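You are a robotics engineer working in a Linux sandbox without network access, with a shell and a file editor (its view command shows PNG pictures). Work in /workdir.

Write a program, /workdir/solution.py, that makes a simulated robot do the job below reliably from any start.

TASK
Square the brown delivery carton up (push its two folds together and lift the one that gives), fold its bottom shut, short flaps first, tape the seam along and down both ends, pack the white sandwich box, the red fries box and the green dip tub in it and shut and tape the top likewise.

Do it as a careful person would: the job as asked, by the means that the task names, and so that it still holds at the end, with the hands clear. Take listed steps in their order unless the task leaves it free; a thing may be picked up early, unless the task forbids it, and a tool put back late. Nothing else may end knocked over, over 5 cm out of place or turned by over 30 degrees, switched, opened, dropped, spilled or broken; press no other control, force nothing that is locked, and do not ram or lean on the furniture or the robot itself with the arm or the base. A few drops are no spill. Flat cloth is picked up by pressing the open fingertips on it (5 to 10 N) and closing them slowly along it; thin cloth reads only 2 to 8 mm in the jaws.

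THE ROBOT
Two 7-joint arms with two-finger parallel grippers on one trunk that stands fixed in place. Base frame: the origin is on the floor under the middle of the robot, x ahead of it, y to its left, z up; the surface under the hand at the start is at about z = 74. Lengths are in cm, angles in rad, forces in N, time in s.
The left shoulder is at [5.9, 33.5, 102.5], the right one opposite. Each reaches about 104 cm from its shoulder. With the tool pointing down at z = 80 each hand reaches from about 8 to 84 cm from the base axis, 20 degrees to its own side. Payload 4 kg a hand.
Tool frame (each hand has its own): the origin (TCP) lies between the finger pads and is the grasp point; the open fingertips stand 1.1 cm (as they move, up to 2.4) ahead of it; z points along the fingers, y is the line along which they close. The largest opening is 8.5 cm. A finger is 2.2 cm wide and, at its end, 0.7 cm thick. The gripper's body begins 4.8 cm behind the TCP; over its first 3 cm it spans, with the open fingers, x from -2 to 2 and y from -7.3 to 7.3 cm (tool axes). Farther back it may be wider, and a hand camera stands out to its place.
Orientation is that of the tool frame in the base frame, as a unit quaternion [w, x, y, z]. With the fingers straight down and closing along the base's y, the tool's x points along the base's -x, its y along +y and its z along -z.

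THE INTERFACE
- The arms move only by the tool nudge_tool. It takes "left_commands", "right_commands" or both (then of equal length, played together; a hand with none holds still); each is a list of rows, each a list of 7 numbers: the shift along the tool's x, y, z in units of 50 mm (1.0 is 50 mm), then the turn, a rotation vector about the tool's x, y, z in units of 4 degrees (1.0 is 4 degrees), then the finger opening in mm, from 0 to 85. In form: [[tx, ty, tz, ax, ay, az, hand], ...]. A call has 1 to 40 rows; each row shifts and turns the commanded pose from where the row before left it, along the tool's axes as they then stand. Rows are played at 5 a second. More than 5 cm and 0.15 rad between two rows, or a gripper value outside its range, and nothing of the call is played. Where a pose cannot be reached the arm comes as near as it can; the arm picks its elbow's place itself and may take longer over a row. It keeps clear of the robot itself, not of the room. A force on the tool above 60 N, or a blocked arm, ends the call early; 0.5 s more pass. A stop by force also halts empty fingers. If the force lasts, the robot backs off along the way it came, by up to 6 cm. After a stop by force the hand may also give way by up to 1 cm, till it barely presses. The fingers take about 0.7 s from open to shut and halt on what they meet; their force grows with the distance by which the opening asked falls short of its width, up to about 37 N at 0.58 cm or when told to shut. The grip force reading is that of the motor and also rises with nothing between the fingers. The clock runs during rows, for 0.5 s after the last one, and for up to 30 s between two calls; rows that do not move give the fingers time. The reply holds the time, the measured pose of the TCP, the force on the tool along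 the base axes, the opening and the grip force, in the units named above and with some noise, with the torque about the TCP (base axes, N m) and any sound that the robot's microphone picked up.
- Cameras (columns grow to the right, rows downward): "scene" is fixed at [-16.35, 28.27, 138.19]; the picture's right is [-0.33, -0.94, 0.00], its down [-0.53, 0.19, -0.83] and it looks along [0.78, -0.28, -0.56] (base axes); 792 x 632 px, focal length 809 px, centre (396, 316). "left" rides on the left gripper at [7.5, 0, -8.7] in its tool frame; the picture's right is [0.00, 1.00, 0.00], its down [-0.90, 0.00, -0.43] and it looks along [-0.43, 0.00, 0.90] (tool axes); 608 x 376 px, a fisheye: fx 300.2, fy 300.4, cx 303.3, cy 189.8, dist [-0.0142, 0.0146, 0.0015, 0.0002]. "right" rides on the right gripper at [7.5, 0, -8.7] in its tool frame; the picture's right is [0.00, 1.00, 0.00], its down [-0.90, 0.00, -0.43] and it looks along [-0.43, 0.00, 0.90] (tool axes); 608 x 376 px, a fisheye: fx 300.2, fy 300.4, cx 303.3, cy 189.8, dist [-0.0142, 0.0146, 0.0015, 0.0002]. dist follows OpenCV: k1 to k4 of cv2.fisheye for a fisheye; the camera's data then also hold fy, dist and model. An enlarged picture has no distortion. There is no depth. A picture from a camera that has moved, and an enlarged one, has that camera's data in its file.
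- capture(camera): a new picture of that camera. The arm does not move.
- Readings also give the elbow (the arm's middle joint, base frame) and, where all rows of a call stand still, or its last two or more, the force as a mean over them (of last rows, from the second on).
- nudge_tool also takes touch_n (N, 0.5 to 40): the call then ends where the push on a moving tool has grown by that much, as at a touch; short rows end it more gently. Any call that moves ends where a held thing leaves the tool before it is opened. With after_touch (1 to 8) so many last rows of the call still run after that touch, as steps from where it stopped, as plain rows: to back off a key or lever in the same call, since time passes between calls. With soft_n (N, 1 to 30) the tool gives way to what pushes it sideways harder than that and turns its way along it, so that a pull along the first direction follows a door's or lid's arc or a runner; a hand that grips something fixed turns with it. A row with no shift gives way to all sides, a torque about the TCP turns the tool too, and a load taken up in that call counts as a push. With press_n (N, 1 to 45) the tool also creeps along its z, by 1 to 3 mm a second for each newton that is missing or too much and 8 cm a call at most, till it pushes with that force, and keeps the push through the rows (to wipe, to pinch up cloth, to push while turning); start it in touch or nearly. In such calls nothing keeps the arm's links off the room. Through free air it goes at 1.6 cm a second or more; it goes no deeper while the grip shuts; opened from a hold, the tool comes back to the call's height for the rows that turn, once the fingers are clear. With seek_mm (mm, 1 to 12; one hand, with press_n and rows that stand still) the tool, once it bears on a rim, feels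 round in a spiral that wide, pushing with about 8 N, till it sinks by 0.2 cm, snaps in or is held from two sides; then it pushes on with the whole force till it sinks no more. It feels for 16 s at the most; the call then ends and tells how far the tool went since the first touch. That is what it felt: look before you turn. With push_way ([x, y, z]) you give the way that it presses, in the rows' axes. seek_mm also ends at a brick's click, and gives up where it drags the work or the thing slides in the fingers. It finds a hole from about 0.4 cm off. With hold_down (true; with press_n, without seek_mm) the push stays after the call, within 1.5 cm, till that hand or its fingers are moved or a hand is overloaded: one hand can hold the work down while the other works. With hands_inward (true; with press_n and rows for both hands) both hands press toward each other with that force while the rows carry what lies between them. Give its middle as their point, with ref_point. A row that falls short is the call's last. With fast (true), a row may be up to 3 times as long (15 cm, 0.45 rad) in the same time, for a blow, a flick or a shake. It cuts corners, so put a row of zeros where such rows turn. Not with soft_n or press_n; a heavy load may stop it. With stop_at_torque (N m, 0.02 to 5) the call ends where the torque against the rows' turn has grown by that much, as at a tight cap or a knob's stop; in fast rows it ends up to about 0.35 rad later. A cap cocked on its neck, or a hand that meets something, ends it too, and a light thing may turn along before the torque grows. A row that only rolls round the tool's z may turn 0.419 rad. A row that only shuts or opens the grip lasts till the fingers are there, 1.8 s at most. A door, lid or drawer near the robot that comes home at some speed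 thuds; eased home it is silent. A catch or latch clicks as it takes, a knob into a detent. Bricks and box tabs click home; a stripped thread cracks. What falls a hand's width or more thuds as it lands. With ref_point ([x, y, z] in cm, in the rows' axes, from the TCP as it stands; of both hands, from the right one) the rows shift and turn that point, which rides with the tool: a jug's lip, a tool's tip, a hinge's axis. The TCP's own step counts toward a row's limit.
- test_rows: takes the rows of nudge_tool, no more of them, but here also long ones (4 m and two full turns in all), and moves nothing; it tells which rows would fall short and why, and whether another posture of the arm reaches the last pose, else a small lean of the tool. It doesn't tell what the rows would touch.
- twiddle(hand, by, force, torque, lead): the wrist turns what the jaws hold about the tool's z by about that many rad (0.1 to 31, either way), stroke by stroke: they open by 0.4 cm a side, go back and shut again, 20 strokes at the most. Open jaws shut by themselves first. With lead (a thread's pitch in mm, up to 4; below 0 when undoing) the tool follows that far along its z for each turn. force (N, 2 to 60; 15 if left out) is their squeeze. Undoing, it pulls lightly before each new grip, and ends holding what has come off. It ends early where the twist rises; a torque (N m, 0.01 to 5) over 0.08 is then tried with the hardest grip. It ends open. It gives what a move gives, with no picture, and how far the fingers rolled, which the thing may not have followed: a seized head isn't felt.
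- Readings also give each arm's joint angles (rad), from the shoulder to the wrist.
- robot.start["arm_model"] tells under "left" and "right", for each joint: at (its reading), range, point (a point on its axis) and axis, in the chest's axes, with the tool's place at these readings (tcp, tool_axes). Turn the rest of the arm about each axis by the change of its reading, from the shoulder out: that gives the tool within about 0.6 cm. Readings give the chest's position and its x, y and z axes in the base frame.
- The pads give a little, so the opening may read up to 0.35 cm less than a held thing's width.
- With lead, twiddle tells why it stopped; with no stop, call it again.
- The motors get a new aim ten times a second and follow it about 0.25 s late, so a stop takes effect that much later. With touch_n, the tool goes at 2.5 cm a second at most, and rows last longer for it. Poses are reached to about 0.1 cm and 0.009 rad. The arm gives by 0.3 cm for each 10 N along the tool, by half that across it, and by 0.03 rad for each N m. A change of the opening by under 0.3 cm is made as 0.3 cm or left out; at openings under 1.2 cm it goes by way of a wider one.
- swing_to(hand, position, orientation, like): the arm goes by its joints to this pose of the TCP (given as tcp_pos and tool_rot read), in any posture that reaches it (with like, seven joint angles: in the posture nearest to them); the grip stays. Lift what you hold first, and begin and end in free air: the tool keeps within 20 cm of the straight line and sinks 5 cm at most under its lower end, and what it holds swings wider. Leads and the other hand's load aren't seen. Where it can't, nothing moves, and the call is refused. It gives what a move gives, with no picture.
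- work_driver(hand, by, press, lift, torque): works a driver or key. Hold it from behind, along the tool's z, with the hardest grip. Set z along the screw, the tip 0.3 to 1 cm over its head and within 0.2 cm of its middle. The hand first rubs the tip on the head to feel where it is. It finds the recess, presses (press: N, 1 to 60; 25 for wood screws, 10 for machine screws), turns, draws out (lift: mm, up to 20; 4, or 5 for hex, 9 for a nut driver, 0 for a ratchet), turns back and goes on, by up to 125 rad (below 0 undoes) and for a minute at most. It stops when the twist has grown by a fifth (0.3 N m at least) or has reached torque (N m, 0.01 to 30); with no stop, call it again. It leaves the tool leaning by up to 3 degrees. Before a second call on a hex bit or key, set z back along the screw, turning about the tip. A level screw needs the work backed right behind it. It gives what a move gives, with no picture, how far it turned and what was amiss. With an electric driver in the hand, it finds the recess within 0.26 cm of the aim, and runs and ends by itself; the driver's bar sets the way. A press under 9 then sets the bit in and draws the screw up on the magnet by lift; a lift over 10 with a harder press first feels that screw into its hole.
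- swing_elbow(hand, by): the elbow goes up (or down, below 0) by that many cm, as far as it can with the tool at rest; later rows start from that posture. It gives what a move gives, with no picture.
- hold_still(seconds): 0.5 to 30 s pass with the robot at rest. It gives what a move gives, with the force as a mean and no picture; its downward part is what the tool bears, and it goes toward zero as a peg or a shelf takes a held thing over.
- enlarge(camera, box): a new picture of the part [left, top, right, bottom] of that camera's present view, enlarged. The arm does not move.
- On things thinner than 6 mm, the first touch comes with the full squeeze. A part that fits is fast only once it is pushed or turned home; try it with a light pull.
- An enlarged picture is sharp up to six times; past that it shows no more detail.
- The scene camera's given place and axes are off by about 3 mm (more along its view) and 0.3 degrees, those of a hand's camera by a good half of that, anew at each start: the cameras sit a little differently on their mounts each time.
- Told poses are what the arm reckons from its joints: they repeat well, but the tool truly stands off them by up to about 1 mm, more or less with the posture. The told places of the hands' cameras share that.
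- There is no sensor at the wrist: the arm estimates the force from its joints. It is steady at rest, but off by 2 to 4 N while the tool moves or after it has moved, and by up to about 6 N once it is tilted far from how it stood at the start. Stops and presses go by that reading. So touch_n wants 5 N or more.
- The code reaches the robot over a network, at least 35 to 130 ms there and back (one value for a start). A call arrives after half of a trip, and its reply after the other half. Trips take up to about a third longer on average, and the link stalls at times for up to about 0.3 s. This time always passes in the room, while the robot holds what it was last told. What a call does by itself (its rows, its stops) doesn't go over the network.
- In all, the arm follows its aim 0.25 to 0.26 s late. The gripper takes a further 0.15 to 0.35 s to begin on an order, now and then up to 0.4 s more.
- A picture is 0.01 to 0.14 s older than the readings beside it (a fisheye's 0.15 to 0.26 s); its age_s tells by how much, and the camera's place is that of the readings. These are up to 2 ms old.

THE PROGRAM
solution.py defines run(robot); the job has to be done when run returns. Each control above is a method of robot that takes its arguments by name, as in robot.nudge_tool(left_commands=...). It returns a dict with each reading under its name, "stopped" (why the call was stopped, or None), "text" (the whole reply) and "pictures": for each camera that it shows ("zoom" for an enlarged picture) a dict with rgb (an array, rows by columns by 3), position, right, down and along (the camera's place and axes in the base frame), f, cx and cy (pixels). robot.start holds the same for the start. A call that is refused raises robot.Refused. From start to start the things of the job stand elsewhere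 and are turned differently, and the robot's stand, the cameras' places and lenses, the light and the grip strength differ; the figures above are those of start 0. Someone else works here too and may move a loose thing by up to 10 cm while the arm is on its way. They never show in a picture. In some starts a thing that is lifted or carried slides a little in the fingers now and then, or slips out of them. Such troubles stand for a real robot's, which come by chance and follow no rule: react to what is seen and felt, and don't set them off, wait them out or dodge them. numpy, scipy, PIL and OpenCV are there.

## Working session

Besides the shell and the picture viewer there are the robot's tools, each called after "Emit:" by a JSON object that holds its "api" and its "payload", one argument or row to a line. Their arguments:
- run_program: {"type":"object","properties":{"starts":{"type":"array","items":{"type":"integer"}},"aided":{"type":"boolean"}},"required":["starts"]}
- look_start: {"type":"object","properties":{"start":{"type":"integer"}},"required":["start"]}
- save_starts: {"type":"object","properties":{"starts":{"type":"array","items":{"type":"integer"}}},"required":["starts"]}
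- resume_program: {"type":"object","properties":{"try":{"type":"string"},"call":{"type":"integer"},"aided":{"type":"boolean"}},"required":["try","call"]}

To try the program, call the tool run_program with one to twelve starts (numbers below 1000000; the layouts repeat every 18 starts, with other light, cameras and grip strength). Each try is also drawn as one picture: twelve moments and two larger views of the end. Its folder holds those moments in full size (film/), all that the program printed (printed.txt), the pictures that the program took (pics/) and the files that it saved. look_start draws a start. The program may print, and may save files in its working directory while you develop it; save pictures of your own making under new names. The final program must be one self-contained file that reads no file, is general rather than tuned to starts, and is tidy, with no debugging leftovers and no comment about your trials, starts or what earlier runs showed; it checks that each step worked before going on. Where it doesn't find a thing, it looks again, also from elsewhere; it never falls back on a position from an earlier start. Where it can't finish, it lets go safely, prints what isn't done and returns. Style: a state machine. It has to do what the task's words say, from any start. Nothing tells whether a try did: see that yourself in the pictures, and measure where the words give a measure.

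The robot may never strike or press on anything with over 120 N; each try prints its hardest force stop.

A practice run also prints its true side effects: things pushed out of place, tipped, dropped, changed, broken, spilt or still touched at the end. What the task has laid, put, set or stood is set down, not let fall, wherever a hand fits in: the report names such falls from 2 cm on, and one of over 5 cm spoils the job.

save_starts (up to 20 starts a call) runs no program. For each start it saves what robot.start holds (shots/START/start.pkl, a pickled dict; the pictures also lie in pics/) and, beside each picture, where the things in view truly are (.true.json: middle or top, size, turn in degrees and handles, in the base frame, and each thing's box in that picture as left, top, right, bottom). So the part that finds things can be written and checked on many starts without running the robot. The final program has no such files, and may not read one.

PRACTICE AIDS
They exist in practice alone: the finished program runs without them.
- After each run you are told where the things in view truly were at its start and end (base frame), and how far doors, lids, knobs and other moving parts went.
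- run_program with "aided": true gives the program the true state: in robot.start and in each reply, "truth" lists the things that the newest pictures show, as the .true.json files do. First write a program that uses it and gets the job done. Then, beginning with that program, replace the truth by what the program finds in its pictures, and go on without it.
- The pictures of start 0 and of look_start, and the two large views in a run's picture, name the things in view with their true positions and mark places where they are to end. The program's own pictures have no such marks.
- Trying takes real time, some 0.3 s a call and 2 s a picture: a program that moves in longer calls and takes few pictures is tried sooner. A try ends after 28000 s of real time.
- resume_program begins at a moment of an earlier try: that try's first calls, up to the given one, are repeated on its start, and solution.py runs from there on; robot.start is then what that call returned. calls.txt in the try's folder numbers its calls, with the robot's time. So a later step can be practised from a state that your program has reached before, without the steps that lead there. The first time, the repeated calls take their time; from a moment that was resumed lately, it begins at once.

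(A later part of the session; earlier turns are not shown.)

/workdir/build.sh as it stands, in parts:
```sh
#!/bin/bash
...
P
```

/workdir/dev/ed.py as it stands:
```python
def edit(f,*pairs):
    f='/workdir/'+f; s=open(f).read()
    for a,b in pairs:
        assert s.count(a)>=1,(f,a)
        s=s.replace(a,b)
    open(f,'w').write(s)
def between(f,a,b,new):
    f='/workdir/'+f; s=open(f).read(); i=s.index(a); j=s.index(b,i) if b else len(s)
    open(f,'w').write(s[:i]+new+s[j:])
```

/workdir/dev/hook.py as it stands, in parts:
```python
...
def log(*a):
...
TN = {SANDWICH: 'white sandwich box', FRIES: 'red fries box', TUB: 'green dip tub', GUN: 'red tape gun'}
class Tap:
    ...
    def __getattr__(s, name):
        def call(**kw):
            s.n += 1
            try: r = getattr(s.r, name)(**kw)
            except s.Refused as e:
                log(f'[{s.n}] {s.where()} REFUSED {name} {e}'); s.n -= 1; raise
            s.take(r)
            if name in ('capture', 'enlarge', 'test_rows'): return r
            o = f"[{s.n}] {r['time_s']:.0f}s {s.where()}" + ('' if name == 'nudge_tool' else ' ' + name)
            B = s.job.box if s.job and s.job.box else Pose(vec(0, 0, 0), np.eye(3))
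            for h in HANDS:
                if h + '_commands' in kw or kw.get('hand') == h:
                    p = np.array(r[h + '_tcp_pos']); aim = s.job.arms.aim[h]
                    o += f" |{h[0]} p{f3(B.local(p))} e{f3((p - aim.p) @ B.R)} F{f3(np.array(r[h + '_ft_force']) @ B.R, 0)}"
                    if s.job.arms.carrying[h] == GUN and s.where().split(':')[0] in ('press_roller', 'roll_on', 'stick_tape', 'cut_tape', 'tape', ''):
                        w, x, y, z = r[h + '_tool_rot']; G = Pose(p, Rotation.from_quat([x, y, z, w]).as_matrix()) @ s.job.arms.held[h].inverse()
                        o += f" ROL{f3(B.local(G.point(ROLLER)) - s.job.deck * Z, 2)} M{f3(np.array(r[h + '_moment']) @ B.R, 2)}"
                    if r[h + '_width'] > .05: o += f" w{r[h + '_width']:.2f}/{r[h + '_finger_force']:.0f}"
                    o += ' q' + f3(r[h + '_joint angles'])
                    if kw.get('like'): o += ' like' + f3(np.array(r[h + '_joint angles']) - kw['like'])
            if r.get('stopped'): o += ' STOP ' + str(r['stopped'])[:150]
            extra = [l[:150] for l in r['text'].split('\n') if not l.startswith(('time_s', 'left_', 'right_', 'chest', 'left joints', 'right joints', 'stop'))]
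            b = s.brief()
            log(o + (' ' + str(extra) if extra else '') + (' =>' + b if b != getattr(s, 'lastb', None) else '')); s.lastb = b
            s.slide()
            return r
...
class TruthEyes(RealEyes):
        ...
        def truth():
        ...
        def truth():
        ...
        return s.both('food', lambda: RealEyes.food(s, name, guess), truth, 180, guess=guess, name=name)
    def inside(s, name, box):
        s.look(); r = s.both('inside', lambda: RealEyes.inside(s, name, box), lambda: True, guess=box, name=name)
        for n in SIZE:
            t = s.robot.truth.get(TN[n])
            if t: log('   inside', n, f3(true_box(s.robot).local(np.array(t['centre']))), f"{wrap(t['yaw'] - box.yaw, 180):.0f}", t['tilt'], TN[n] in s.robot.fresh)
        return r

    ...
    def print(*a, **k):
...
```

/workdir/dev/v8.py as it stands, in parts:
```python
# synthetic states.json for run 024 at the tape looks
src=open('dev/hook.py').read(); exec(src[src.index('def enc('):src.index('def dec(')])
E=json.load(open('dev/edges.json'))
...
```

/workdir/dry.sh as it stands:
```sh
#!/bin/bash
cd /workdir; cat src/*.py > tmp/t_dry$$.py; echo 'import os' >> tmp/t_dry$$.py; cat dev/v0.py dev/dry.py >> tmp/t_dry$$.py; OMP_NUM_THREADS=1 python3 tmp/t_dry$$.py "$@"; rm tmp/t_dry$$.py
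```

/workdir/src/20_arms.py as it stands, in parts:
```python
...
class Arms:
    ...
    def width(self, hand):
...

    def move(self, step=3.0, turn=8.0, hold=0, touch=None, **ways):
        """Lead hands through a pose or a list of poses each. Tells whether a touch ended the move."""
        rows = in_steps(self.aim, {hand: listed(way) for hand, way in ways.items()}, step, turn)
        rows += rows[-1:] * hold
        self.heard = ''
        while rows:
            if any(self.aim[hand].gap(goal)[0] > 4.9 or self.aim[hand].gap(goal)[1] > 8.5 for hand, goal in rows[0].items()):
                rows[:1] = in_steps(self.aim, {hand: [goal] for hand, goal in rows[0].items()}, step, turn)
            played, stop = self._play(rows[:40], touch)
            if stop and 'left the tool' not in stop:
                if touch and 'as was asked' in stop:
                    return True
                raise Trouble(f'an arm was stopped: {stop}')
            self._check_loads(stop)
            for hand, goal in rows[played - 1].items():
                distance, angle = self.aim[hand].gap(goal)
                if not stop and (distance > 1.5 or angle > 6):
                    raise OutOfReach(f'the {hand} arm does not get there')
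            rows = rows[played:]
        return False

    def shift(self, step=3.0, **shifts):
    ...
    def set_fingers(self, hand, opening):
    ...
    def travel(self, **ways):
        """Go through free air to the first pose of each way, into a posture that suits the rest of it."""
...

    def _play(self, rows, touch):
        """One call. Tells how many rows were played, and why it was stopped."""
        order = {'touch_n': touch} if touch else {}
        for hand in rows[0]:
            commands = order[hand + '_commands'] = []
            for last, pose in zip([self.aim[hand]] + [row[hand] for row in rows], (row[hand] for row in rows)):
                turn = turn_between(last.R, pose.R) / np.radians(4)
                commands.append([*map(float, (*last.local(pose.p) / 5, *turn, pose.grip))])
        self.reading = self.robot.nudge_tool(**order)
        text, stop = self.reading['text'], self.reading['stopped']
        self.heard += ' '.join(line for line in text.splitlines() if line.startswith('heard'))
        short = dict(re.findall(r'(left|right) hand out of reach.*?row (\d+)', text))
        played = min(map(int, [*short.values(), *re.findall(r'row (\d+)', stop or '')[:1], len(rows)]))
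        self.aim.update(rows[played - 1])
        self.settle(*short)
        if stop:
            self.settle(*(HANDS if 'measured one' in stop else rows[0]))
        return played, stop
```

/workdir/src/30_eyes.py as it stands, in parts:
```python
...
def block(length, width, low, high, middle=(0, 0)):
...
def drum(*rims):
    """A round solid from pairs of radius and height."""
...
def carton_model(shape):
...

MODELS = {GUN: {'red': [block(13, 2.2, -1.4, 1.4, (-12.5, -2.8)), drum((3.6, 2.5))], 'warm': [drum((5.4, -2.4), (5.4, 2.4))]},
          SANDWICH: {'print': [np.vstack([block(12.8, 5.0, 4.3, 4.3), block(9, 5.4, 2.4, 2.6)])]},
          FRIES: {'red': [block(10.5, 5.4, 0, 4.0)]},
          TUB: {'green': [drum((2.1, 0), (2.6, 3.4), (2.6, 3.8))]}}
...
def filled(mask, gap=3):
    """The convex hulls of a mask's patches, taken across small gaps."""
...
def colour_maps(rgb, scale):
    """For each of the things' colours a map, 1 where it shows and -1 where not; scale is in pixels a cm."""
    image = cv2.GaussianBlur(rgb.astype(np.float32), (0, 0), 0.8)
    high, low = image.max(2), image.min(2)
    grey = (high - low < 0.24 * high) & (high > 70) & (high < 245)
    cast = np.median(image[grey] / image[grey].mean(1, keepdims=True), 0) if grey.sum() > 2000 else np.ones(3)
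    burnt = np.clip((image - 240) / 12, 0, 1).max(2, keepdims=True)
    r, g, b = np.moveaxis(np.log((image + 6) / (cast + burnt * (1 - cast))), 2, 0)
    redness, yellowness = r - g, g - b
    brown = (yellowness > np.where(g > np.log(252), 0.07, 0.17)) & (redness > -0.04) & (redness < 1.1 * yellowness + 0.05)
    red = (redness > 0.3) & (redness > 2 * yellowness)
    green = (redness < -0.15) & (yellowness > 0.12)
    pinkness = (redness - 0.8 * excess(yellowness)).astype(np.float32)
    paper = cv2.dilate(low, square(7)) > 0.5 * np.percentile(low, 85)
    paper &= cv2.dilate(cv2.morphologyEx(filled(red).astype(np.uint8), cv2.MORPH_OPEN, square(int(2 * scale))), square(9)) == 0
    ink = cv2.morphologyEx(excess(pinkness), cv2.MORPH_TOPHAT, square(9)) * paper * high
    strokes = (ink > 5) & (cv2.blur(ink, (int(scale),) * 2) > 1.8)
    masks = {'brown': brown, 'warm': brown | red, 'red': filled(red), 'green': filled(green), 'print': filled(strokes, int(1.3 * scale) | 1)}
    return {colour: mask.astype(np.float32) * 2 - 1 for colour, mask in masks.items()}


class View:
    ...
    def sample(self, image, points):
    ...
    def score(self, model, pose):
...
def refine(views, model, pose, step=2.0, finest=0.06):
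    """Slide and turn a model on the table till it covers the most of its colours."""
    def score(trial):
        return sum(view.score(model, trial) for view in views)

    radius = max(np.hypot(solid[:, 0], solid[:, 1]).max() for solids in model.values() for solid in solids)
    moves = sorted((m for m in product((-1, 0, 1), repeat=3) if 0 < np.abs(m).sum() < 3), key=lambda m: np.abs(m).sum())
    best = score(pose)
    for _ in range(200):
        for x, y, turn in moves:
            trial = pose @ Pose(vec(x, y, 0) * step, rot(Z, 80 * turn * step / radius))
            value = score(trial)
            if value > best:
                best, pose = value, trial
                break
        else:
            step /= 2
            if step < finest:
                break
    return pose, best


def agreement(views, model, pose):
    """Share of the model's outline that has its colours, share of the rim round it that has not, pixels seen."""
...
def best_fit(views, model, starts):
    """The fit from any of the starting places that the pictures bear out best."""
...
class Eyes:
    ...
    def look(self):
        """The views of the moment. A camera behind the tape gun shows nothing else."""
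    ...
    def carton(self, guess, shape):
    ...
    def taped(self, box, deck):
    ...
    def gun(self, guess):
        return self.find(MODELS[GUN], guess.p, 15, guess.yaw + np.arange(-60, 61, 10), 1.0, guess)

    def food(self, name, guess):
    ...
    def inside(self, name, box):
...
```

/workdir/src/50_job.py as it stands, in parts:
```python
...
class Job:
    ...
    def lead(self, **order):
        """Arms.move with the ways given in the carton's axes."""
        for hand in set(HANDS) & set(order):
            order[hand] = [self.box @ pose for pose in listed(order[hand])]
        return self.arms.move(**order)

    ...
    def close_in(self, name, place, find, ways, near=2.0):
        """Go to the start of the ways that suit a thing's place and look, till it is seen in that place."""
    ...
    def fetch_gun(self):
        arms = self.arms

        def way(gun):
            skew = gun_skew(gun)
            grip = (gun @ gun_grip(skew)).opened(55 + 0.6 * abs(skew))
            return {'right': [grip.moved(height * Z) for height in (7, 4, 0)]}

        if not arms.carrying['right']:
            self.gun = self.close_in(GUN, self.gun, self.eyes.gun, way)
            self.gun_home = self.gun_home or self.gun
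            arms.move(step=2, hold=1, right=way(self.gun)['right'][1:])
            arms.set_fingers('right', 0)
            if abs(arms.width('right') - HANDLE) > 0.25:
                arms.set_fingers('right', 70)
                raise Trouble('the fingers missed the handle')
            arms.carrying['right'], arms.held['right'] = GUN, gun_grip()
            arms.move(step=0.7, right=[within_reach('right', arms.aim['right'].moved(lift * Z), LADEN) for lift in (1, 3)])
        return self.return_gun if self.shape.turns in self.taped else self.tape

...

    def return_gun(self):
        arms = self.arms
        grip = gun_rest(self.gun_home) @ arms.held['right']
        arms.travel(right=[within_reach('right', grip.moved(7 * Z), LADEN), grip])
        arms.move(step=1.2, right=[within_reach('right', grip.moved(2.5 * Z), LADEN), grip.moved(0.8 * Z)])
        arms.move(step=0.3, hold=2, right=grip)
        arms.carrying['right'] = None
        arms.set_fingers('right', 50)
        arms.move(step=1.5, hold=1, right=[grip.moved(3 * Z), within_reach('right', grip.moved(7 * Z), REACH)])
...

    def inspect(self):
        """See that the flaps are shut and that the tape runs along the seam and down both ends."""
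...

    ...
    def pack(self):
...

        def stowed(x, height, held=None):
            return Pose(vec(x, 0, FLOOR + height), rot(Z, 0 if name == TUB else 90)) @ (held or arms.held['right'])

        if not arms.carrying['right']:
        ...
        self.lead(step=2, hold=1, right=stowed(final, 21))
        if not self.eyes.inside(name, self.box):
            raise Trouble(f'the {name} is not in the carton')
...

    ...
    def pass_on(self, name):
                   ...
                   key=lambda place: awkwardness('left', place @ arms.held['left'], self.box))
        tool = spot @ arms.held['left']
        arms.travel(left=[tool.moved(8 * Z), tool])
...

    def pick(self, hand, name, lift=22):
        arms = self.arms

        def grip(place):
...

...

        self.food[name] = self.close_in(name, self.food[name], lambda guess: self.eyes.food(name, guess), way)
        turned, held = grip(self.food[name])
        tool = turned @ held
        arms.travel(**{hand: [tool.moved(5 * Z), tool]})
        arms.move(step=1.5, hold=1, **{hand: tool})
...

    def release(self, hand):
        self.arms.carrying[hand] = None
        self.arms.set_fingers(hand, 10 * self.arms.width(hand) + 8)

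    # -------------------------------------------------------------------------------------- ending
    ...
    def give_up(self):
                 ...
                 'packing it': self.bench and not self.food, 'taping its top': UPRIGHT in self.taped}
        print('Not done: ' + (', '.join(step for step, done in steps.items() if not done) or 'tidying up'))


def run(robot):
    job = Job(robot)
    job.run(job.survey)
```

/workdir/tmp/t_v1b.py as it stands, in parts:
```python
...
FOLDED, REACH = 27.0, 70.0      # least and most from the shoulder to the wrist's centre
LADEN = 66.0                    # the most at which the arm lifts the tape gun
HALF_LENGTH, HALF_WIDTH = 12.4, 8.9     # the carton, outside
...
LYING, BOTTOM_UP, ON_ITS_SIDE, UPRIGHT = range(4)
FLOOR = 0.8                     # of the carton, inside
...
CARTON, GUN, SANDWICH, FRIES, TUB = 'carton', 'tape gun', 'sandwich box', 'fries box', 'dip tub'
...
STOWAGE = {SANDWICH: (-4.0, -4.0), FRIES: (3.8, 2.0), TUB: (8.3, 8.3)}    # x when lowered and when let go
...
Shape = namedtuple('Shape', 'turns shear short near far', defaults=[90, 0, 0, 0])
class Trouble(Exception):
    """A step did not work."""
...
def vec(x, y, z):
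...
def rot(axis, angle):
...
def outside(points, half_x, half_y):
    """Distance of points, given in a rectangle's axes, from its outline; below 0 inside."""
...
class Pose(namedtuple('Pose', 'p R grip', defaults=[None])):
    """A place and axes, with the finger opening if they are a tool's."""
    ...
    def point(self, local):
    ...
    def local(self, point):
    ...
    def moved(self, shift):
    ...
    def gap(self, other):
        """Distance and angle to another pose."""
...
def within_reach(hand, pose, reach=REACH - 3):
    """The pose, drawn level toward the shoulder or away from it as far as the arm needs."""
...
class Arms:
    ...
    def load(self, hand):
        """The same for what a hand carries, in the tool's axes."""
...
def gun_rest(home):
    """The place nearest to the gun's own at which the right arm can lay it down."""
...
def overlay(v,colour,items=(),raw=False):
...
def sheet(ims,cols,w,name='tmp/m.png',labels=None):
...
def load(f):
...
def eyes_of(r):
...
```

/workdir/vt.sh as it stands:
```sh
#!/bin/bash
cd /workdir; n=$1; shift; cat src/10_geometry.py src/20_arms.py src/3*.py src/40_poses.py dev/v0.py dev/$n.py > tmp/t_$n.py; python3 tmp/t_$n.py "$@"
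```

```bash
cd /workdir && python3 - <<'P'
import sys; sys.path.insert(0,'dev')
from ed import *
edit('src/30_eyes.py',
("""    best = score(pose)
    for _ in range(200):""","""    start, best = pose, score(pose)
    for _ in range(200):"""),
("""            if value > best:
""","""            if value > best and start.gap(trial)[0] < 6 * max(step, 2):
"""),
("""MODELS = {GUN: {'red': [block(13, 2.2, -1.4, 1.4, (-12.5, -2.8)), drum((3.6, 2.5))], 'warm': [drum((5.4, -2.4), (5.4, 2.4))]},""",
"""MODELS = {GUN: {'red': [block(13, 2.2, -1.4, 1.4, (-12.5, -2.8))], 'hub': [drum((3.6, 2.5))],
                'warm': [drum((5.4, -2.4), (5.4, 2.4))]},"""),
("""    masks = {'brown': brown, 'warm': brown | red, 'red': filled(red), 'green': filled(green), 'print': filled(strokes, int(1.3 * scale) | 1)}
""","""    masks = {'brown': brown, 'warm': brown | red, 'red': filled(red), 'hub': filled(red), 'green': filled(green),
             'print': filled(strokes, int(1.3 * scale) | 1)}
"""),
("guess.p, 15, guess.yaw + np.arange(-60, 61, 10), 1.0, guess)","guess.p, 20, np.arange(0, 360, 10), 1.0, guess)"),
("start.gap(trial)[0] < 6 * max(step, 2)","np.linalg.norm(trial.p - start.p) < 12"),
)
P
(./vt.sh v1 $(seq 0 17) > tmp/a.txt 2>&1 &  ./vt.sh v1b $(seq 100 117) > tmp/b.txt 2>&1; wait); cat tmp/a.txt tmp/b.txt | sed -E 's/\|c[^|]*//; s/\|f[^|]*//; s/\|d[^|]*//; s/edge.*//' | cut -c1-130
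```

```text
 0 |gun [ 92.2 -27.6] 31 (0.73 0.95 2281) |s 0.0 -0.1 4 (0.71 0.99 8030) 
 1 |gun [ 70.1 -66.2] 17 (0.75 1.00 2540) |s 0.3 -0.5 -2 (0.87 0.99 2363) 
 2 |gun [100.  -31.6] 44 (0.62 1.00 941) |s 0.1 -0.3 0 (0.86 1.00 7464) 
 3 |t NONE (0.13 1.00 204) |s -0.0 -0.1 -0 (0.96 0.99 10053) 
 4 |gun [ 94.2 -36.6] 45 (0.85 1.00 3802) |s -0.1 -0.3 -0 (0.96 0.96 10606) 
 5 |gun [ 95.7 -37.9] 29 (0.87 1.00 2133) |s -0.0 -0.0 1 (0.55 1.00 5176) 
 6 |gun [ 92.3 -31. ] 46 (0.93 1.00 4289) |s -0.1 0.2 -3 (0.92 0.99 7948) 
 7 |gun [ 70.7 -64.2] -17 (0.71 1.00 2392) |s 1.9 1.1 20 (0.79 0.91 1617) 
 8 |gun [ 91.2 -34.9] 53 (0.76 1.00 2164) |s -0.0 -0.2 1 (0.87 1.00 8774) 
 9 |gun [ 67.4 -65.8] 14 (0.79 1.00 2195) |s 1.9 -0.8 -7 (0.56 0.93 2173) 
10 |gun [ 94.9 -37.1] 45 (0.85 0.99 1539) |s 0.0 -0.0 0 (0.93 1.00 4849) 
11 |gun [ 94.6 -34.2] 22 (0.88 1.00 3694) |s 0.0 0.0 -2 (0.89 1.00 9817) 
12 |gun [ 66.2 -58.2] -1 (0.92 0.99 2666) |s 0.0 -0.3 1 (0.84 1.00 5888) 
13 |gun [ 95.1 -36.6] 39 (0.84 1.00 2903) |s -1.6 0.4 -3 (0.74 0.92 4265) 
14 |gun [ 71.2 -62.7] -1 (0.91 1.00 3268) |s -0.1 0.0 1 (0.53 1.00 2693) 
15 |gun [ 76.8 -58.3] -1 (0.85 0.95 2651) |s 1.0 -0.1 -1 (0.90 0.97 2847) 
16 |gun [ 95.3 -36.7] 41 (0.84 1.00 3014) |s -0.1 -0.2 1 (0.91 0.97 12649) 
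17 |gun [ 98.5 -35.5] 54 (0.90 0.97 1900) |s -0.1 0.7 -8 (0.96 0.80 4776) 
100 |gun [ 95.3 -36.2] 44 (0.83 1.00 2006) |s 0.4 0.2 1 (0.87 1.00 7410) 
101 |gun [ 94.3 -34. ] 22 (0.89 1.00 3015) |s -0.1 -0.1 -1 (0.90 1.00 9370) 
102 |gun [ 66.1 -57.9] -1 (0.88 0.99 3434) |s -0.0 -0.2 3 (0.78 1.00 5255) 
103 |gun [ 95.1 -36.6] 41 (0.88 1.00 2907) |s -0.1 0.0 -0 (0.89 0.84 9047) 
104 |gun [ 71.  -63.1] -2 (0.84 0.99 2638) |s NONE (0.01 1.00 3) 
105 |gun [ 76.1 -58.3] -1 (0.93 0.98 2572) |s -0.0 -0.4 -4 (0.95 0.99 3855) 
106 |gun [ 95.  -36.6] 45 (0.88 0.99 2083) |s -0.2 -0.1 -0 (0.91 1.00 8132) 
107 |gun [ 98.8 -34.8] 54 (0.94 0.99 984) |s 0.0 0.1 1 (0.42 0.95 4866) 
108 |gun [ 92.3 -27.6] 34 (0.80 1.00 2585) |s 0.1 -0.1 6 (0.45 1.00 3535) 
109 |gun [ 70.5 -66.1] 20 (0.58 1.00 2157) |s 0.1 -0.3 -2 (0.85 1.00 2178) 
110 |gun [ 99.8 -31.7] 51 (0.78 0.99 1371) |s 0.1 -0.8 -3 (0.63 0.94 5550) 
111 |gun [ 93.8 -34.7] 50 (0.48 1.00 558) |s -0.2 0.0 1 (0.88 1.00 12311) 
112 |gun [ 94.8 -36.2] 43 (0.88 1.00 3569) |s -0.1 -0.2 -0 (0.65 0.97 7168) 
113 |gun [ 96.4 -38. ] 30 (0.80 0.95 3678) |s -0.0 -0.1 1 (0.91 1.00 9883) 
114 |gun [ 92.3 -31.8] 46 (0.84 1.00 3311) |s -0.1 -0.2 -0 (0.91 1.00 6452) 
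115 |gun [ 70.2 -63.9] -14 (0.84 0.98 2221) |s NONE (0.38 0.95 1082) 
116 |gun [ 90.8 -34.7] 56 (0.74 1.00 1704) |s 0.1 -0.3 -2 (0.89 1.00 9274) 
117 |gun [ 67.7 -66.5] 13 (0.73 1.00 3134) |s 0.6 -0.3 -3 (0.77 0.95 3598) 
```

```bash
cd /workdir && ./vt.sh v7 runs/024_start1/look*taped.pkl runs/024_start5/look*taped.pkl runs/024_start10/look*taped.pkl runs/026_start12/look*taped.pkl runs/024_start12/look*taped.pkl
```

```text
(no output)
```

View /workdir/tmp/m.png

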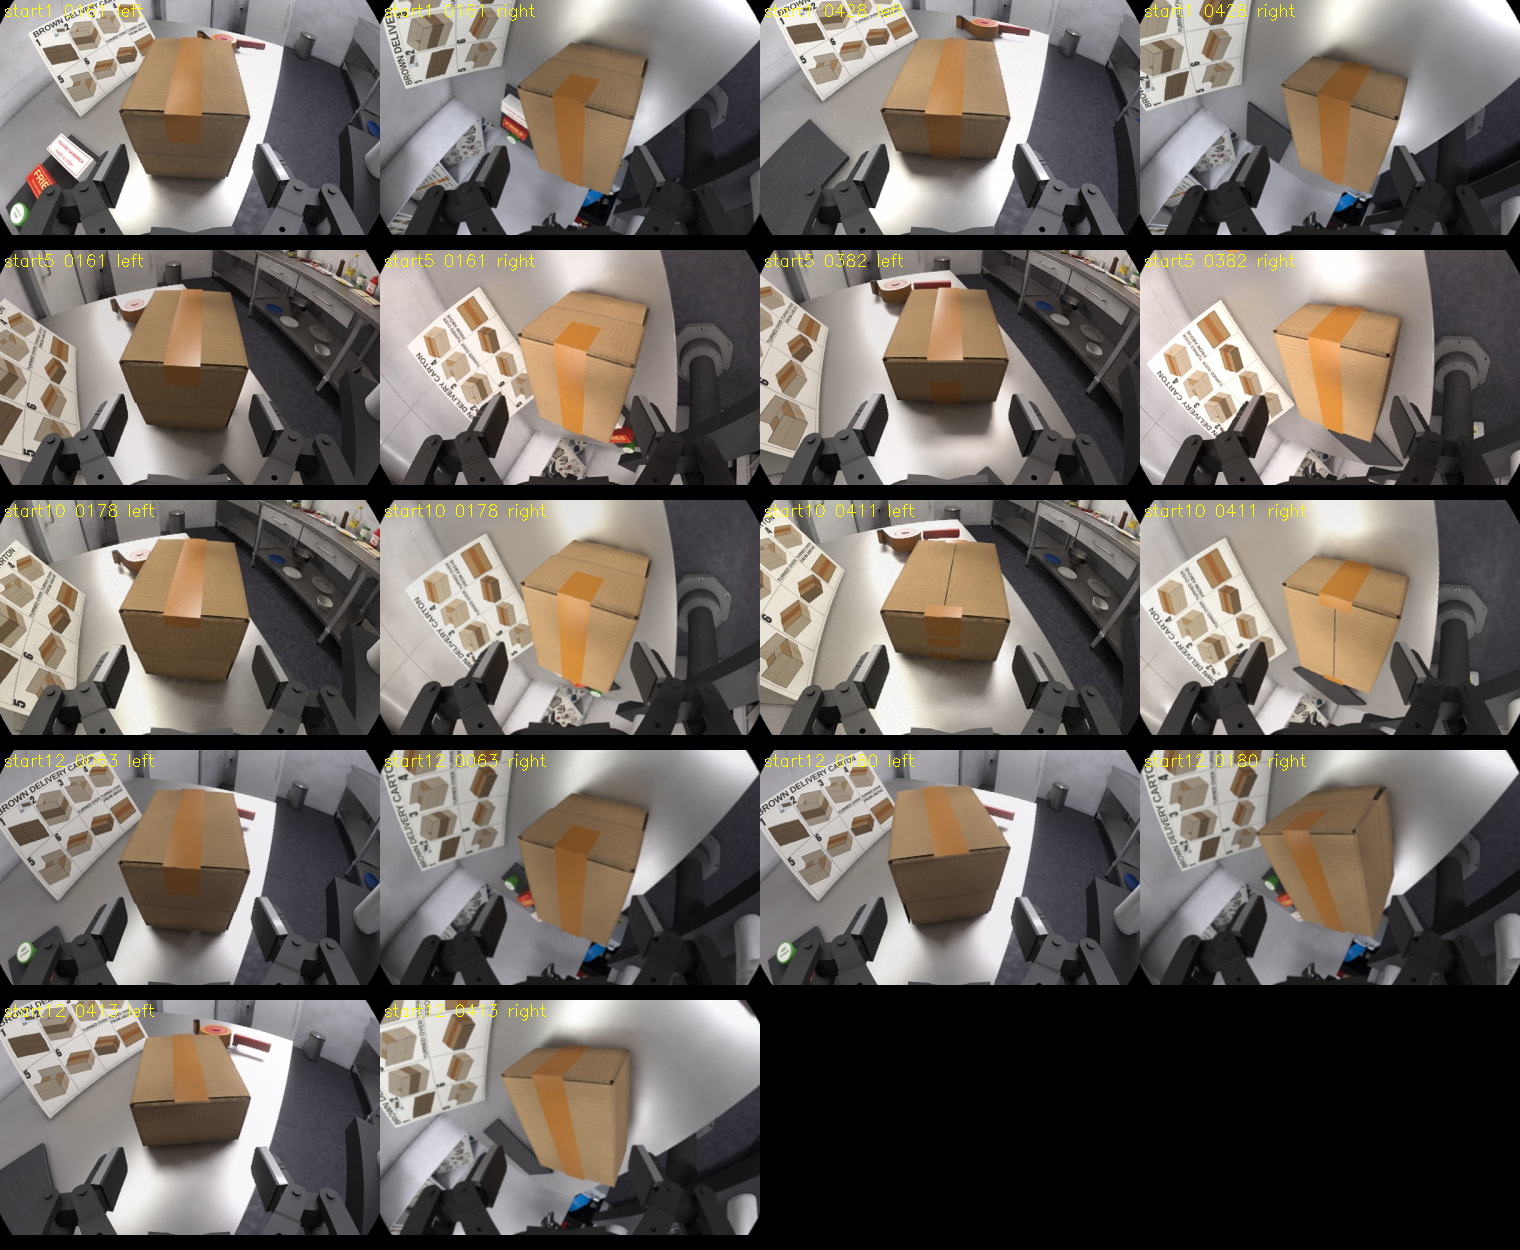

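```bash
cd /workdir && cat > dev/v13.py <<'P'
for f in sys.argv[1:]:
    r=load(f); e=eyes_of(r); vs=e.look(); deck=r['deck']
    sh=Shape(BOTTOM_UP if deck>15 else UPRIGHT,90,90,90,90)
    box=refine(vs,carton_model(sh),r['guess'],2,.1)[0]
    print(f[5:-10])
    for v,side in zip(vs[1:],(-1,1)):
        im=np.log(cv2.GaussianBlur(v.rgb.astype(np.float32),(0,0),1.5)+6); o=''
        for x,z in [(side*HALF_LENGTH,-d) for d in (3.5,2.5,1.5)]+[(side*x,0) for x in (10,6,2,-2,-6,-10)]:
            pts=box.point(np.array([[vec(x,y,deck+z) for y in ys] for ys in ((-1.3,-.9,.9,1.3),(-5,-4.2,4.2,5))]))
            c=np.array([v.sample(np.ascontiguousarray(im[...,k]),pts).mean(1) for k in range(3)])
            d=c[:,0]-c[:,1]; o+=f' {100*(d[0]-d[1]):3.0f},{100*(d[1]-d[2]):3.0f}'+(' |' if z==-1.5 else '')
        print('  ',side,o)
P
./vt.sh v13 runs/024_start{1,5,10,12,17}/look*taped.pkl runs/026_start12/look*taped.pkl
```

```text
024_start1/look_0161
   -1   18, 28  18, 28  18, 29 |  10,  9  10,  9  12, 15  13, 18  13, 17  12, 13
   1   20, 41  20, 40  21, 40 |  20, 37  19, 34  19, 30  18, 26  17, 24  17, 23
024_start1/look_0428
   -1   18, 30  19, 29  18, 29 |  11, 13  14, 22  15, 24  15, 22  14, 18  12, 13
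   1   20, 38  20, 39  20, 40 |  20, 34  19, 32  19, 30  18, 28  18, 27  18, 26
024_start5/look_0161
   -1   11, 17  17, 29  18, 31 |   2, -8   7, -0   9,  5  11,  9  11, 10  12, 12
   1   19, 49  19, 49  20, 51 |  10, 10  15, 23  18, 40  18, 47  19, 48  19, 48
024_start5/look_0382
   -1    0,  1   0, -0  -0,  0 |   7, -1   8,  1   6, -2   4, -4   2, -6   3, -5
   1   19, 42  19, 44  19, 46 |  15, 25  17, 33  18, 43  19, 47  19, 47  19, 47
024_start10/look_0178
   -1    0,  0   3,  5  19, 33 |   5, -6   7, -0  10,  4  11,  8  12,  8  12, 11
   1   19, 49  20, 49  20, 51 |   9, 11  15, 26  18, 43  18, 48  18, 48  20, 49
024_start10/look_0411
   -1   19, 31  19, 32  19, 32 |   0, -0  -0, -1  -0, -1  -1, -1  -0, -0  -2, -8
   1   20, 45  20, 46  20, 48 |   0,  0   0, -1  -0, -1  -0, -1  -0, -1  17, 40
024_start12/look_0180
   -1    0,  0   0,  0   0,  0 |  16, 23  15, 23  15, 23  15, 22  15, 19  14, 17
   1   17, 23  17, 24  18, 25 |  15, 19  20, 38  20, 37  19, 33  18, 29  17, 26
024_start12/look_0413
   -1    0,  1   0,  1   1,  1 |  16, 22  17, 25  16, 25  16, 24  15, 21  14, 17
   1   17, 27  18, 27  19, 30 |  19, 31  20, 37  20, 34  19, 29  18, 25  18, 24
024_start17/look_0170
   -1   20, 43  20, 44  20, 44 |   4, -7   8, -1   8, -0   8, -2   5, -4   5, -5
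   1   19, 48  19, 49  20, 51 |  10, 16  15, 29  18, 43  18, 49  18, 49  19, 49
024_start17/look_0391
   -1   18, 30  18, 30  18, 31 |   6, -4   8,  1   8,  0   7, -1   7, -2   7, -1
   1   19, 43  19, 45  19, 47 |  13, 23  18, 36  19, 48  19, 50  19, 51  19, 51
026_start12/look_0063
   -1   18, 29  17, 29  18, 30 |  14, 19  16, 23  16, 21  15, 18  14, 14  13, 11
   1   21, 45  21, 45  21, 46 |  20, 37  19, 35  19, 32  18, 29  17, 27  18, 27
```

```bash
cd /workdir && python3 - <<'P'
import sys; sys.path.insert(0,'dev')
from ed import *
between('src/30_eyes.py','    def taped(self','    def gun(self','''    def taped(self, box, deck):
        """Whether a strip that is more orange than the card runs along the seam and down both ends."""
        stations = [(-HALF_LENGTH, -3), (-HALF_LENGTH, -1.5), *((x, 0) for x in range(-10, 11, 4)), (HALF_LENGTH, -1.5), (HALF_LENGTH, -3)]
        points = np.array([[vec(x, y, deck + z) for y in (-1.2, 1.2, -4.5, 4.5)] for x, z in stations])
        seen = np.zeros(len(stations), bool)
        for view, side in zip(self.look()[1:], (-1, 1)):
            image = np.log(cv2.GaussianBlur(view.rgb.astype(np.float32), (0, 0), 2) + 6)
            orange = view.sample(image[..., 0] - image[..., 2], box.point(points))
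            facing = side * points[:, 0, 0] > -HALF_LENGTH
            seen |= facing & (orange[:, :2].mean(1) - orange[:, 2:].mean(1) > 0.1)
        return seen.all()

''')
between('src/30_eyes.py','    def inside(self','','''    def inside(self, name, place, box):
        """Whether a piece of food that was let go at the place lies in the carton."""
        seen = self.food(name, place)
        return bool(seen) and outside(box.local(seen.p), HALF_LENGTH, HALF_WIDTH) < -1.5
''')
P
cat > dev/v13.py <<'P'
for f in sys.argv[1:]:
    r=load(f); e=eyes_of(r); vs=e.look(); deck=r['deck']
    sh=Shape(BOTTOM_UP if deck>15 else UPRIGHT,90,90,90,90)
    print(f[5:-10],e.taped(refine(vs,carton_model(sh),r['guess'],2,.1)[0],deck))
P
cat > dev/v14.py <<'P'
ims=[];lab=[]
for f in sys.argv[1:]:
    r=load(f); e=eyes_of(r); vs=e.look(); name=r['name']; box=r['guess']
    place=box@Pose(vec(STOWAGE[name][1],0,FLOOR),rot(Z,0 if name==TUB else 90))
    p=e.food(name,place); q=best_fit(vs,MODELS[name],[place])
    print(f[5:-10],name,p and box.local(p.p).round(1),box.local(q.p).round(1),[np.round(agreement([v],MODELS[name],q),2) for v in vs])
    ims.append(overlay(vs[2],list(MODELS[name])[0],[(MODELS[name],q,(0,255,0))])[60:420,130:670]); lab.append(f[9:-11])
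sheet(ims,5,300,labels=lab)
P
./vt.sh v13 runs/024_start{1,5,10,12,17}/look*taped.pkl runs/026_start12/look*taped.pkl; ./vt.sh v14 runs/024*/look*inside.pkl
```

```text
024_start1/look_0161 True
024_start1/look_0428 True
024_start5/look_0161 True
024_start5/look_0382 False
024_start10/look_0178 False
024_start10/look_0411 False
024_start12/look_0180 False
024_start12/look_0413 False
024_start17/look_0170 True
024_start17/look_0391 True
026_start12/look_0063 True
024_start1/look_0229_ sandwich box [-4.  -0.1  0.8] [-4.  -0.3  0.8] [array([  0.22,   1.  , 247.2 ]), array([0., 0., 0.]), array([   0.96,    1.  , 4965.  ])]
024_start1/look_0267_ fries box [ 1.8 -0.   0.8] [ 1.8 -0.   0.8] [array([  0.5,   1. , 664. ]), array([0., 0., 0.]), array([   0.99,    1.  , 4464.  ])]
024_start1/look_0311_ dip tub [ 8.3 -0.1  0.8] [ 8.3 -0.1  0.8] [array([0., 1., 0.]), array([0., 0., 0.]), array([   0.99,    1.  , 1566.  ])]
024_start10/look_0232_ sandwich box [-4.   0.2  0.8] [-3.9  0.3  0.8] [array([  0.63,   1.  , 447.6 ]), array([0., 1., 0.]), array([   0.95,    1.  , 4485.  ])]
024_start10/look_0254_ fries box [1.7 0.6 0.8] [1.7 0.6 0.8] [array([  0.63,   1.  , 507.2 ]), array([0.  , 0.99, 0.  ]), array([   0.99,    1.  , 4552.  ])]
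024_start10/look_0279_ dip tub [8.4 0.2 0.8] [8.4 0.3 0.8] [array([0., 1., 0.]), array([0., 0., 0.]), array([   0.99,    1.  , 1570.  ])]
024_start12/look_0234_ sandwich box [-4.2  0.   0.8] [-4.2 -0.   0.8] [array([  0.42,   0.93, 684.4 ]), array([0., 0., 0.]), array([   0.95,    1.  , 4505.  ])]
024_start12/look_0272_ fries box [1.3 0.1 0.8] [1.4 0.1 0.8] [array([  0.18,   1.  , 367.6 ]), array([0., 0., 0.]), array([   1.,    1., 4551.])]
024_start12/look_0294_ dip tub [8.3 0.1 0.8] [8.3 0.1 0.8] [array([0., 1., 0.]), array([0., 0., 0.]), array([   1.,    1., 1594.])]
024_start17/look_0226_ sandwich box [-4.1 -0.1  0.8] [-4.1 -0.1  0.8] [array([   0.98,    0.97, 1482.  ]), array([0., 1., 0.]), array([   0.97,    1.  , 5013.  ])]
024_start17/look_0248_ fries box [ 1.8 -0.1  0.8] [ 1.8 -0.1  0.8] [array([  0.17,   1.  , 301.6 ]), array([0., 1., 0.]), array([   0.99,    0.85, 4544.  ])]
024_start17/look_0273_ dip tub [ 8.2 -0.1  0.8] [ 8.2 -0.1  0.8] [array([0., 1., 0.]), array([0., 0., 0.]), array([   0.98,    1.  , 1567.  ])]
024_start4/look_0214_ sandwich box [-3.9 -0.2  0.8] [-3.9 -0.2  0.8] [array([  0.46,   1.  , 573.6 ]), array([0.  , 0.99, 0.  ]), array([   0.94,    1.  , 4853.  ])]
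024_start4/look_0236_ fries box [ 1.6 -0.3  0.8] [ 1.6 -0.3  0.8] [array([  0.31,   1.  , 440.  ]), array([0., 0., 0.]), array([   0.99,    0.99, 4510.  ])]
024_start5/look_0218_ sandwich box [-4.   0.1  0.8] [-4.   0.1  0.8] [array([  0.3,   1. , 370. ]), array([0.  , 0.99, 0.  ]), array([   0.98,    1.  , 5064.  ])]
024_start5/look_0240_ fries box [1.6 0.  0.8] [1.6 0.  0.8] [array([ 0.02,  1.  , 36.8 ]), array([0., 0., 0.]), array([   0.99,    0.99, 4520.  ])]
024_start5/look_0265_ dip tub [8.1 0.1 0.8] [8.  0.1 0.8] [array([0., 1., 0.]), array([0., 0., 0.]), array([   0.99,    1.  , 1561.  ])]
```

View /workdir/tmp/m.png

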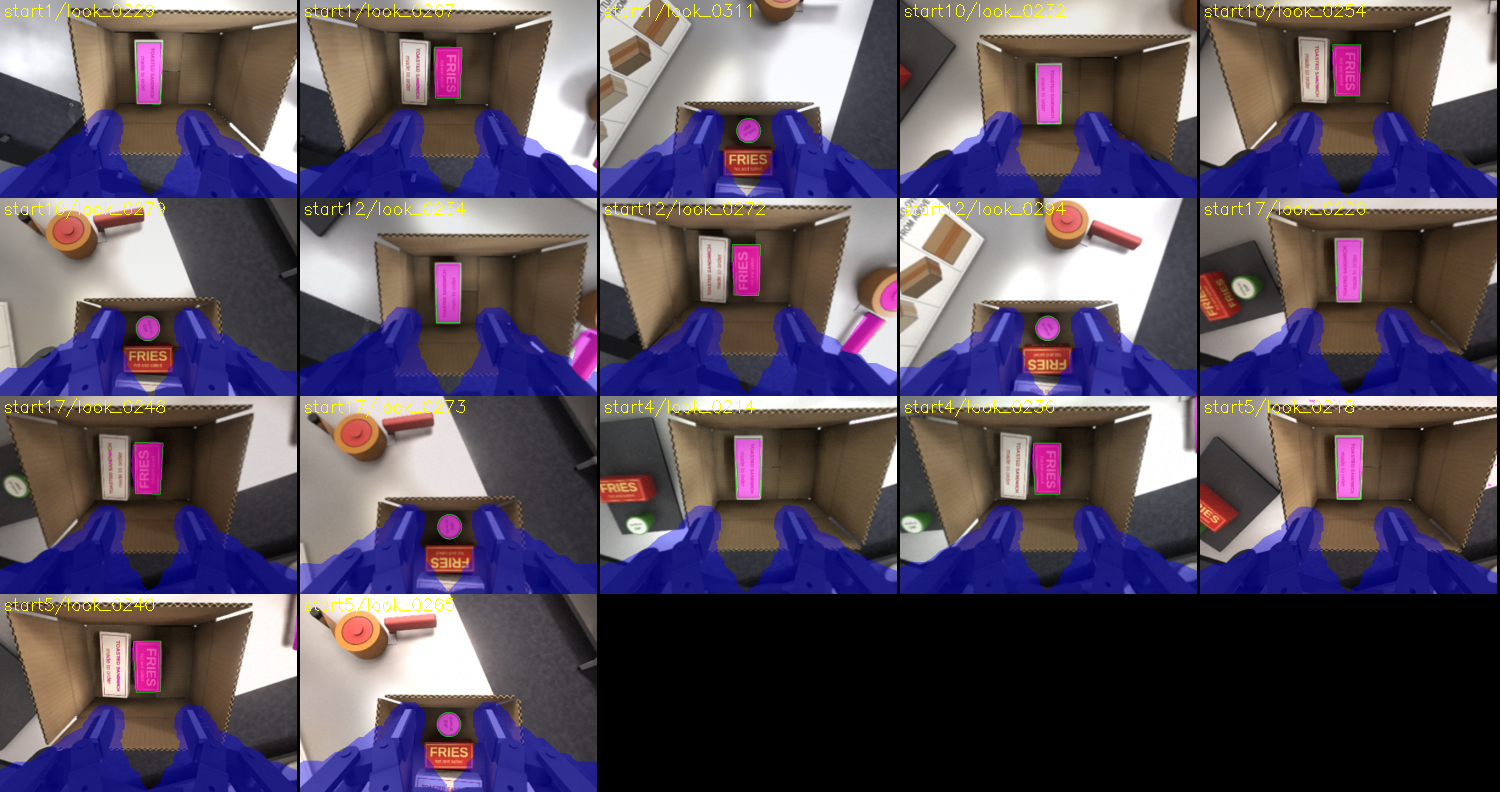

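```bash
cd /workdir && python3 - <<'P'
import sys; sys.path.insert(0,'dev')
from ed import *
edit('src/20_arms.py',
('''hold=0, touch=None, **ways):
        """Lead hands through a pose or a list of poses each. Tells whether a touch ended the move."""''','''hold=0, **ways):
        """Lead hands through a pose or a list of poses each."""'''),
('self._play(rows[:40], touch)','self._play(rows[:40])'),
('''                if touch and 'as was asked' in stop:
                    return True
''',''),
('''            rows = rows[played:]
        return False
''','''            rows = rows[played:]
'''),
('def _play(self, rows, touch):','def _play(self, rows):'),
("order = {'touch_n': touch} if touch else {}","order = {}"))
between('src/50_job.py','    def return_gun(self)','    def inspect','''    def return_gun(self):
        self.gun = gun_rest(self.gun_home)
        self.set_down('right', self.gun)
        if not self.eyes.gun(self.gun):
            raise Trouble('the tape gun is not lying in its place')
        return self.inspect

''')
between('src/50_job.py','        tool = spot @ arms.held[\'left\']','    def pick(','''        self.set_down('left', spot)
        self.food[name] = spot

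''')
edit('src/50_job.py',
('        return self.arms.move(**order)','        self.arms.move(**order)'),
('''        def stowed(x, height, held=None):
            return Pose(vec(x, 0, FLOOR + height), rot(Z, 0 if name == TUB else 90)) @ (held or arms.held['right'])
''','''        def berth(x, height=0.0):
            return Pose(vec(x, 0, FLOOR + height), rot(Z, 0 if name == TUB else 90))

        def stowed(x, height):
            return berth(x, height) @ arms.held['right']
'''),
('self.eyes.inside(name, self.box)','self.eyes.inside(name, self.box @ berth(final), self.box)'),
('''        turned, held = grip(self.food[name])
        tool = turned @ held
''','''        self.food[name], held = grip(self.food[name])
        tool = self.food[name] @ held
'''),
('''    def release(self, hand):
        self.arms.carrying[hand] = None
        self.arms.set_fingers(hand, 10 * self.arms.width(hand) + 8)
''','''    def set_down(self, hand, place):
        """Put what a hand carries at the place and lift the hand off it."""
        arms = self.arms
        tool, reach = place @ arms.held[hand], LADEN if arms.carrying[hand] == GUN else REACH
        arms.travel(**{hand: [within_reach(hand, tool.moved(7 * Z), reach), tool]})
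        arms.move(step=1.2, **{hand: [within_reach(hand, tool.moved(2.5 * Z), reach), tool.moved(0.8 * Z)]})
        arms.move(step=0.3, hold=2, **{hand: tool})
        self.release(hand)
        arms.move(step=1.5, hold=1, **{hand: [tool.moved(3 * Z), within_reach(hand, tool.moved(7 * Z), REACH)]})

    def release(self, hand):
        self.arms.carrying[hand] = None
        self.arms.set_fingers(hand, max(50, 10 * self.arms.width(hand) + 8))
'''),
('''        print('Not done: ' + (', '.join(step for step, done in steps.items() if not done) or 'tidying up'))
''','''        print('Not done: ' + (', '.join(step for step, done in steps.items() if not done) or 'tidying up'))
        for hand, thing in self.arms.carrying.items():
            if thing:
                self.set_down(hand, gun_rest(self.gun_home) if thing == GUN else self.food[thing])
'''),
('''        if not arms.carrying['right']:
            self.gun = self.close_in(GUN, self.gun,''','''        if not arms.carrying['right']:
            self.gun = self.close_in(GUN, self.gun,'''))
edit('dev/hook.py',('def inside(s, name, box):','def inside(s, name, place, box):'),('RealEyes.inside(s, name, box)','RealEyes.inside(s, name, place, box)'),
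("('press_roller', 'roll_on', 'stick_tape', 'cut_tape', 'tape', '')","('land', 'roll', 'cut_tape', 'tape', '')"),
("            t = s.robot.truth.get(TN[n])\n            if t:","            t = s.robot.truth.get(TN[n])\n            if t and n == name:"))
P
./dry.sh 2>&1 | cut -c1-330
```

```text
== 0 The carton is packed and taped.
  693s swings 36 109s cpu 19 watch<square l swingrisk 3.0; carry<turn l lim 0.1; fold_long l lim 0.1; set_down<return_gun r risk 0.5; tape r swingrisk 1.2
== 1 The carton is packed and taped.
  797s swings 44 137s cpu 23 
== 2 The carton is packed and taped.
  692s swings 29 86s cpu 20 square l lim 0.2; carry<turn l lim 0.1; set_down<return_gun r risk 0.2
== 3 The carton is packed and taped.
  679s swings 31 94s cpu 19 square l lim 0.1; fold_long l lim 0.1; set_down<return_gun r risk 0.2
== 4 The carton is packed and taped.
  703s swings 45 124s cpu 18 carry<turn l lim 0.1; set_down<return_gun r risk 0.2
== 5 The carton is packed and taped.
  697s swings 40 110s cpu 20 set_down<return_gun r risk 0.2
== 6 The carton is packed and taped.
  720s swings 37 110s cpu 20 fold_long l lim 0.1; set_down<return_gun r risk 0.2
== 7 The carton is packed and taped.
  787s swings 51 164s cpu 23 tape r swingrisk 1.6; set_down<return_gun r risk 0.2
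== 8 The carton is packed and taped.
  691s swings 35 106s cpu 21 set_down<return_gun r risk 0.2
== 9 The carton is packed and taped.
  774s swings 45 143s cpu 22 tape r swingrisk 1.6
== 10 The carton is packed and taped.
  697s swings 39 111s cpu 19 set_down<return_gun r risk 0.2
== 11 The carton is packed and taped.
  696s swings 42 130s cpu 21 fold_long l lim 0.1
== 12 The carton is packed and taped.
  782s swings 63 189s cpu 21 watch<square l swingrisk 1.5; fold_long l lim 0.1; tape r swingrisk 1.5
== 13 The carton is packed and taped.
  724s swings 50 146s cpu 19 carry<turn l lim 0.2; set_down<return_gun r risk 0.2
== 14 The carton is packed and taped.
  796s swings 55 176s cpu 23 tape r swingrisk 1.4
== 15 The carton is packed and taped.
  763s swings 43 137s cpu 21 tape r swingrisk 1.2; set_down<return_gun r risk 0.2
== 16 The carton is packed and taped.
  708s swings 42 126s cpu 19 carry<turn l lim 0.1; set_down<return_gun r risk 0.2; tape r swingrisk 1.2
== 17 The carton is packed and taped.
  672s swings 30 87s cpu 21 carry<turn l lim 0.2; set_down<return_gun r risk 0.2
```

```bash
cd /workdir; ./build.sh log
```

```text
1738 lines
```

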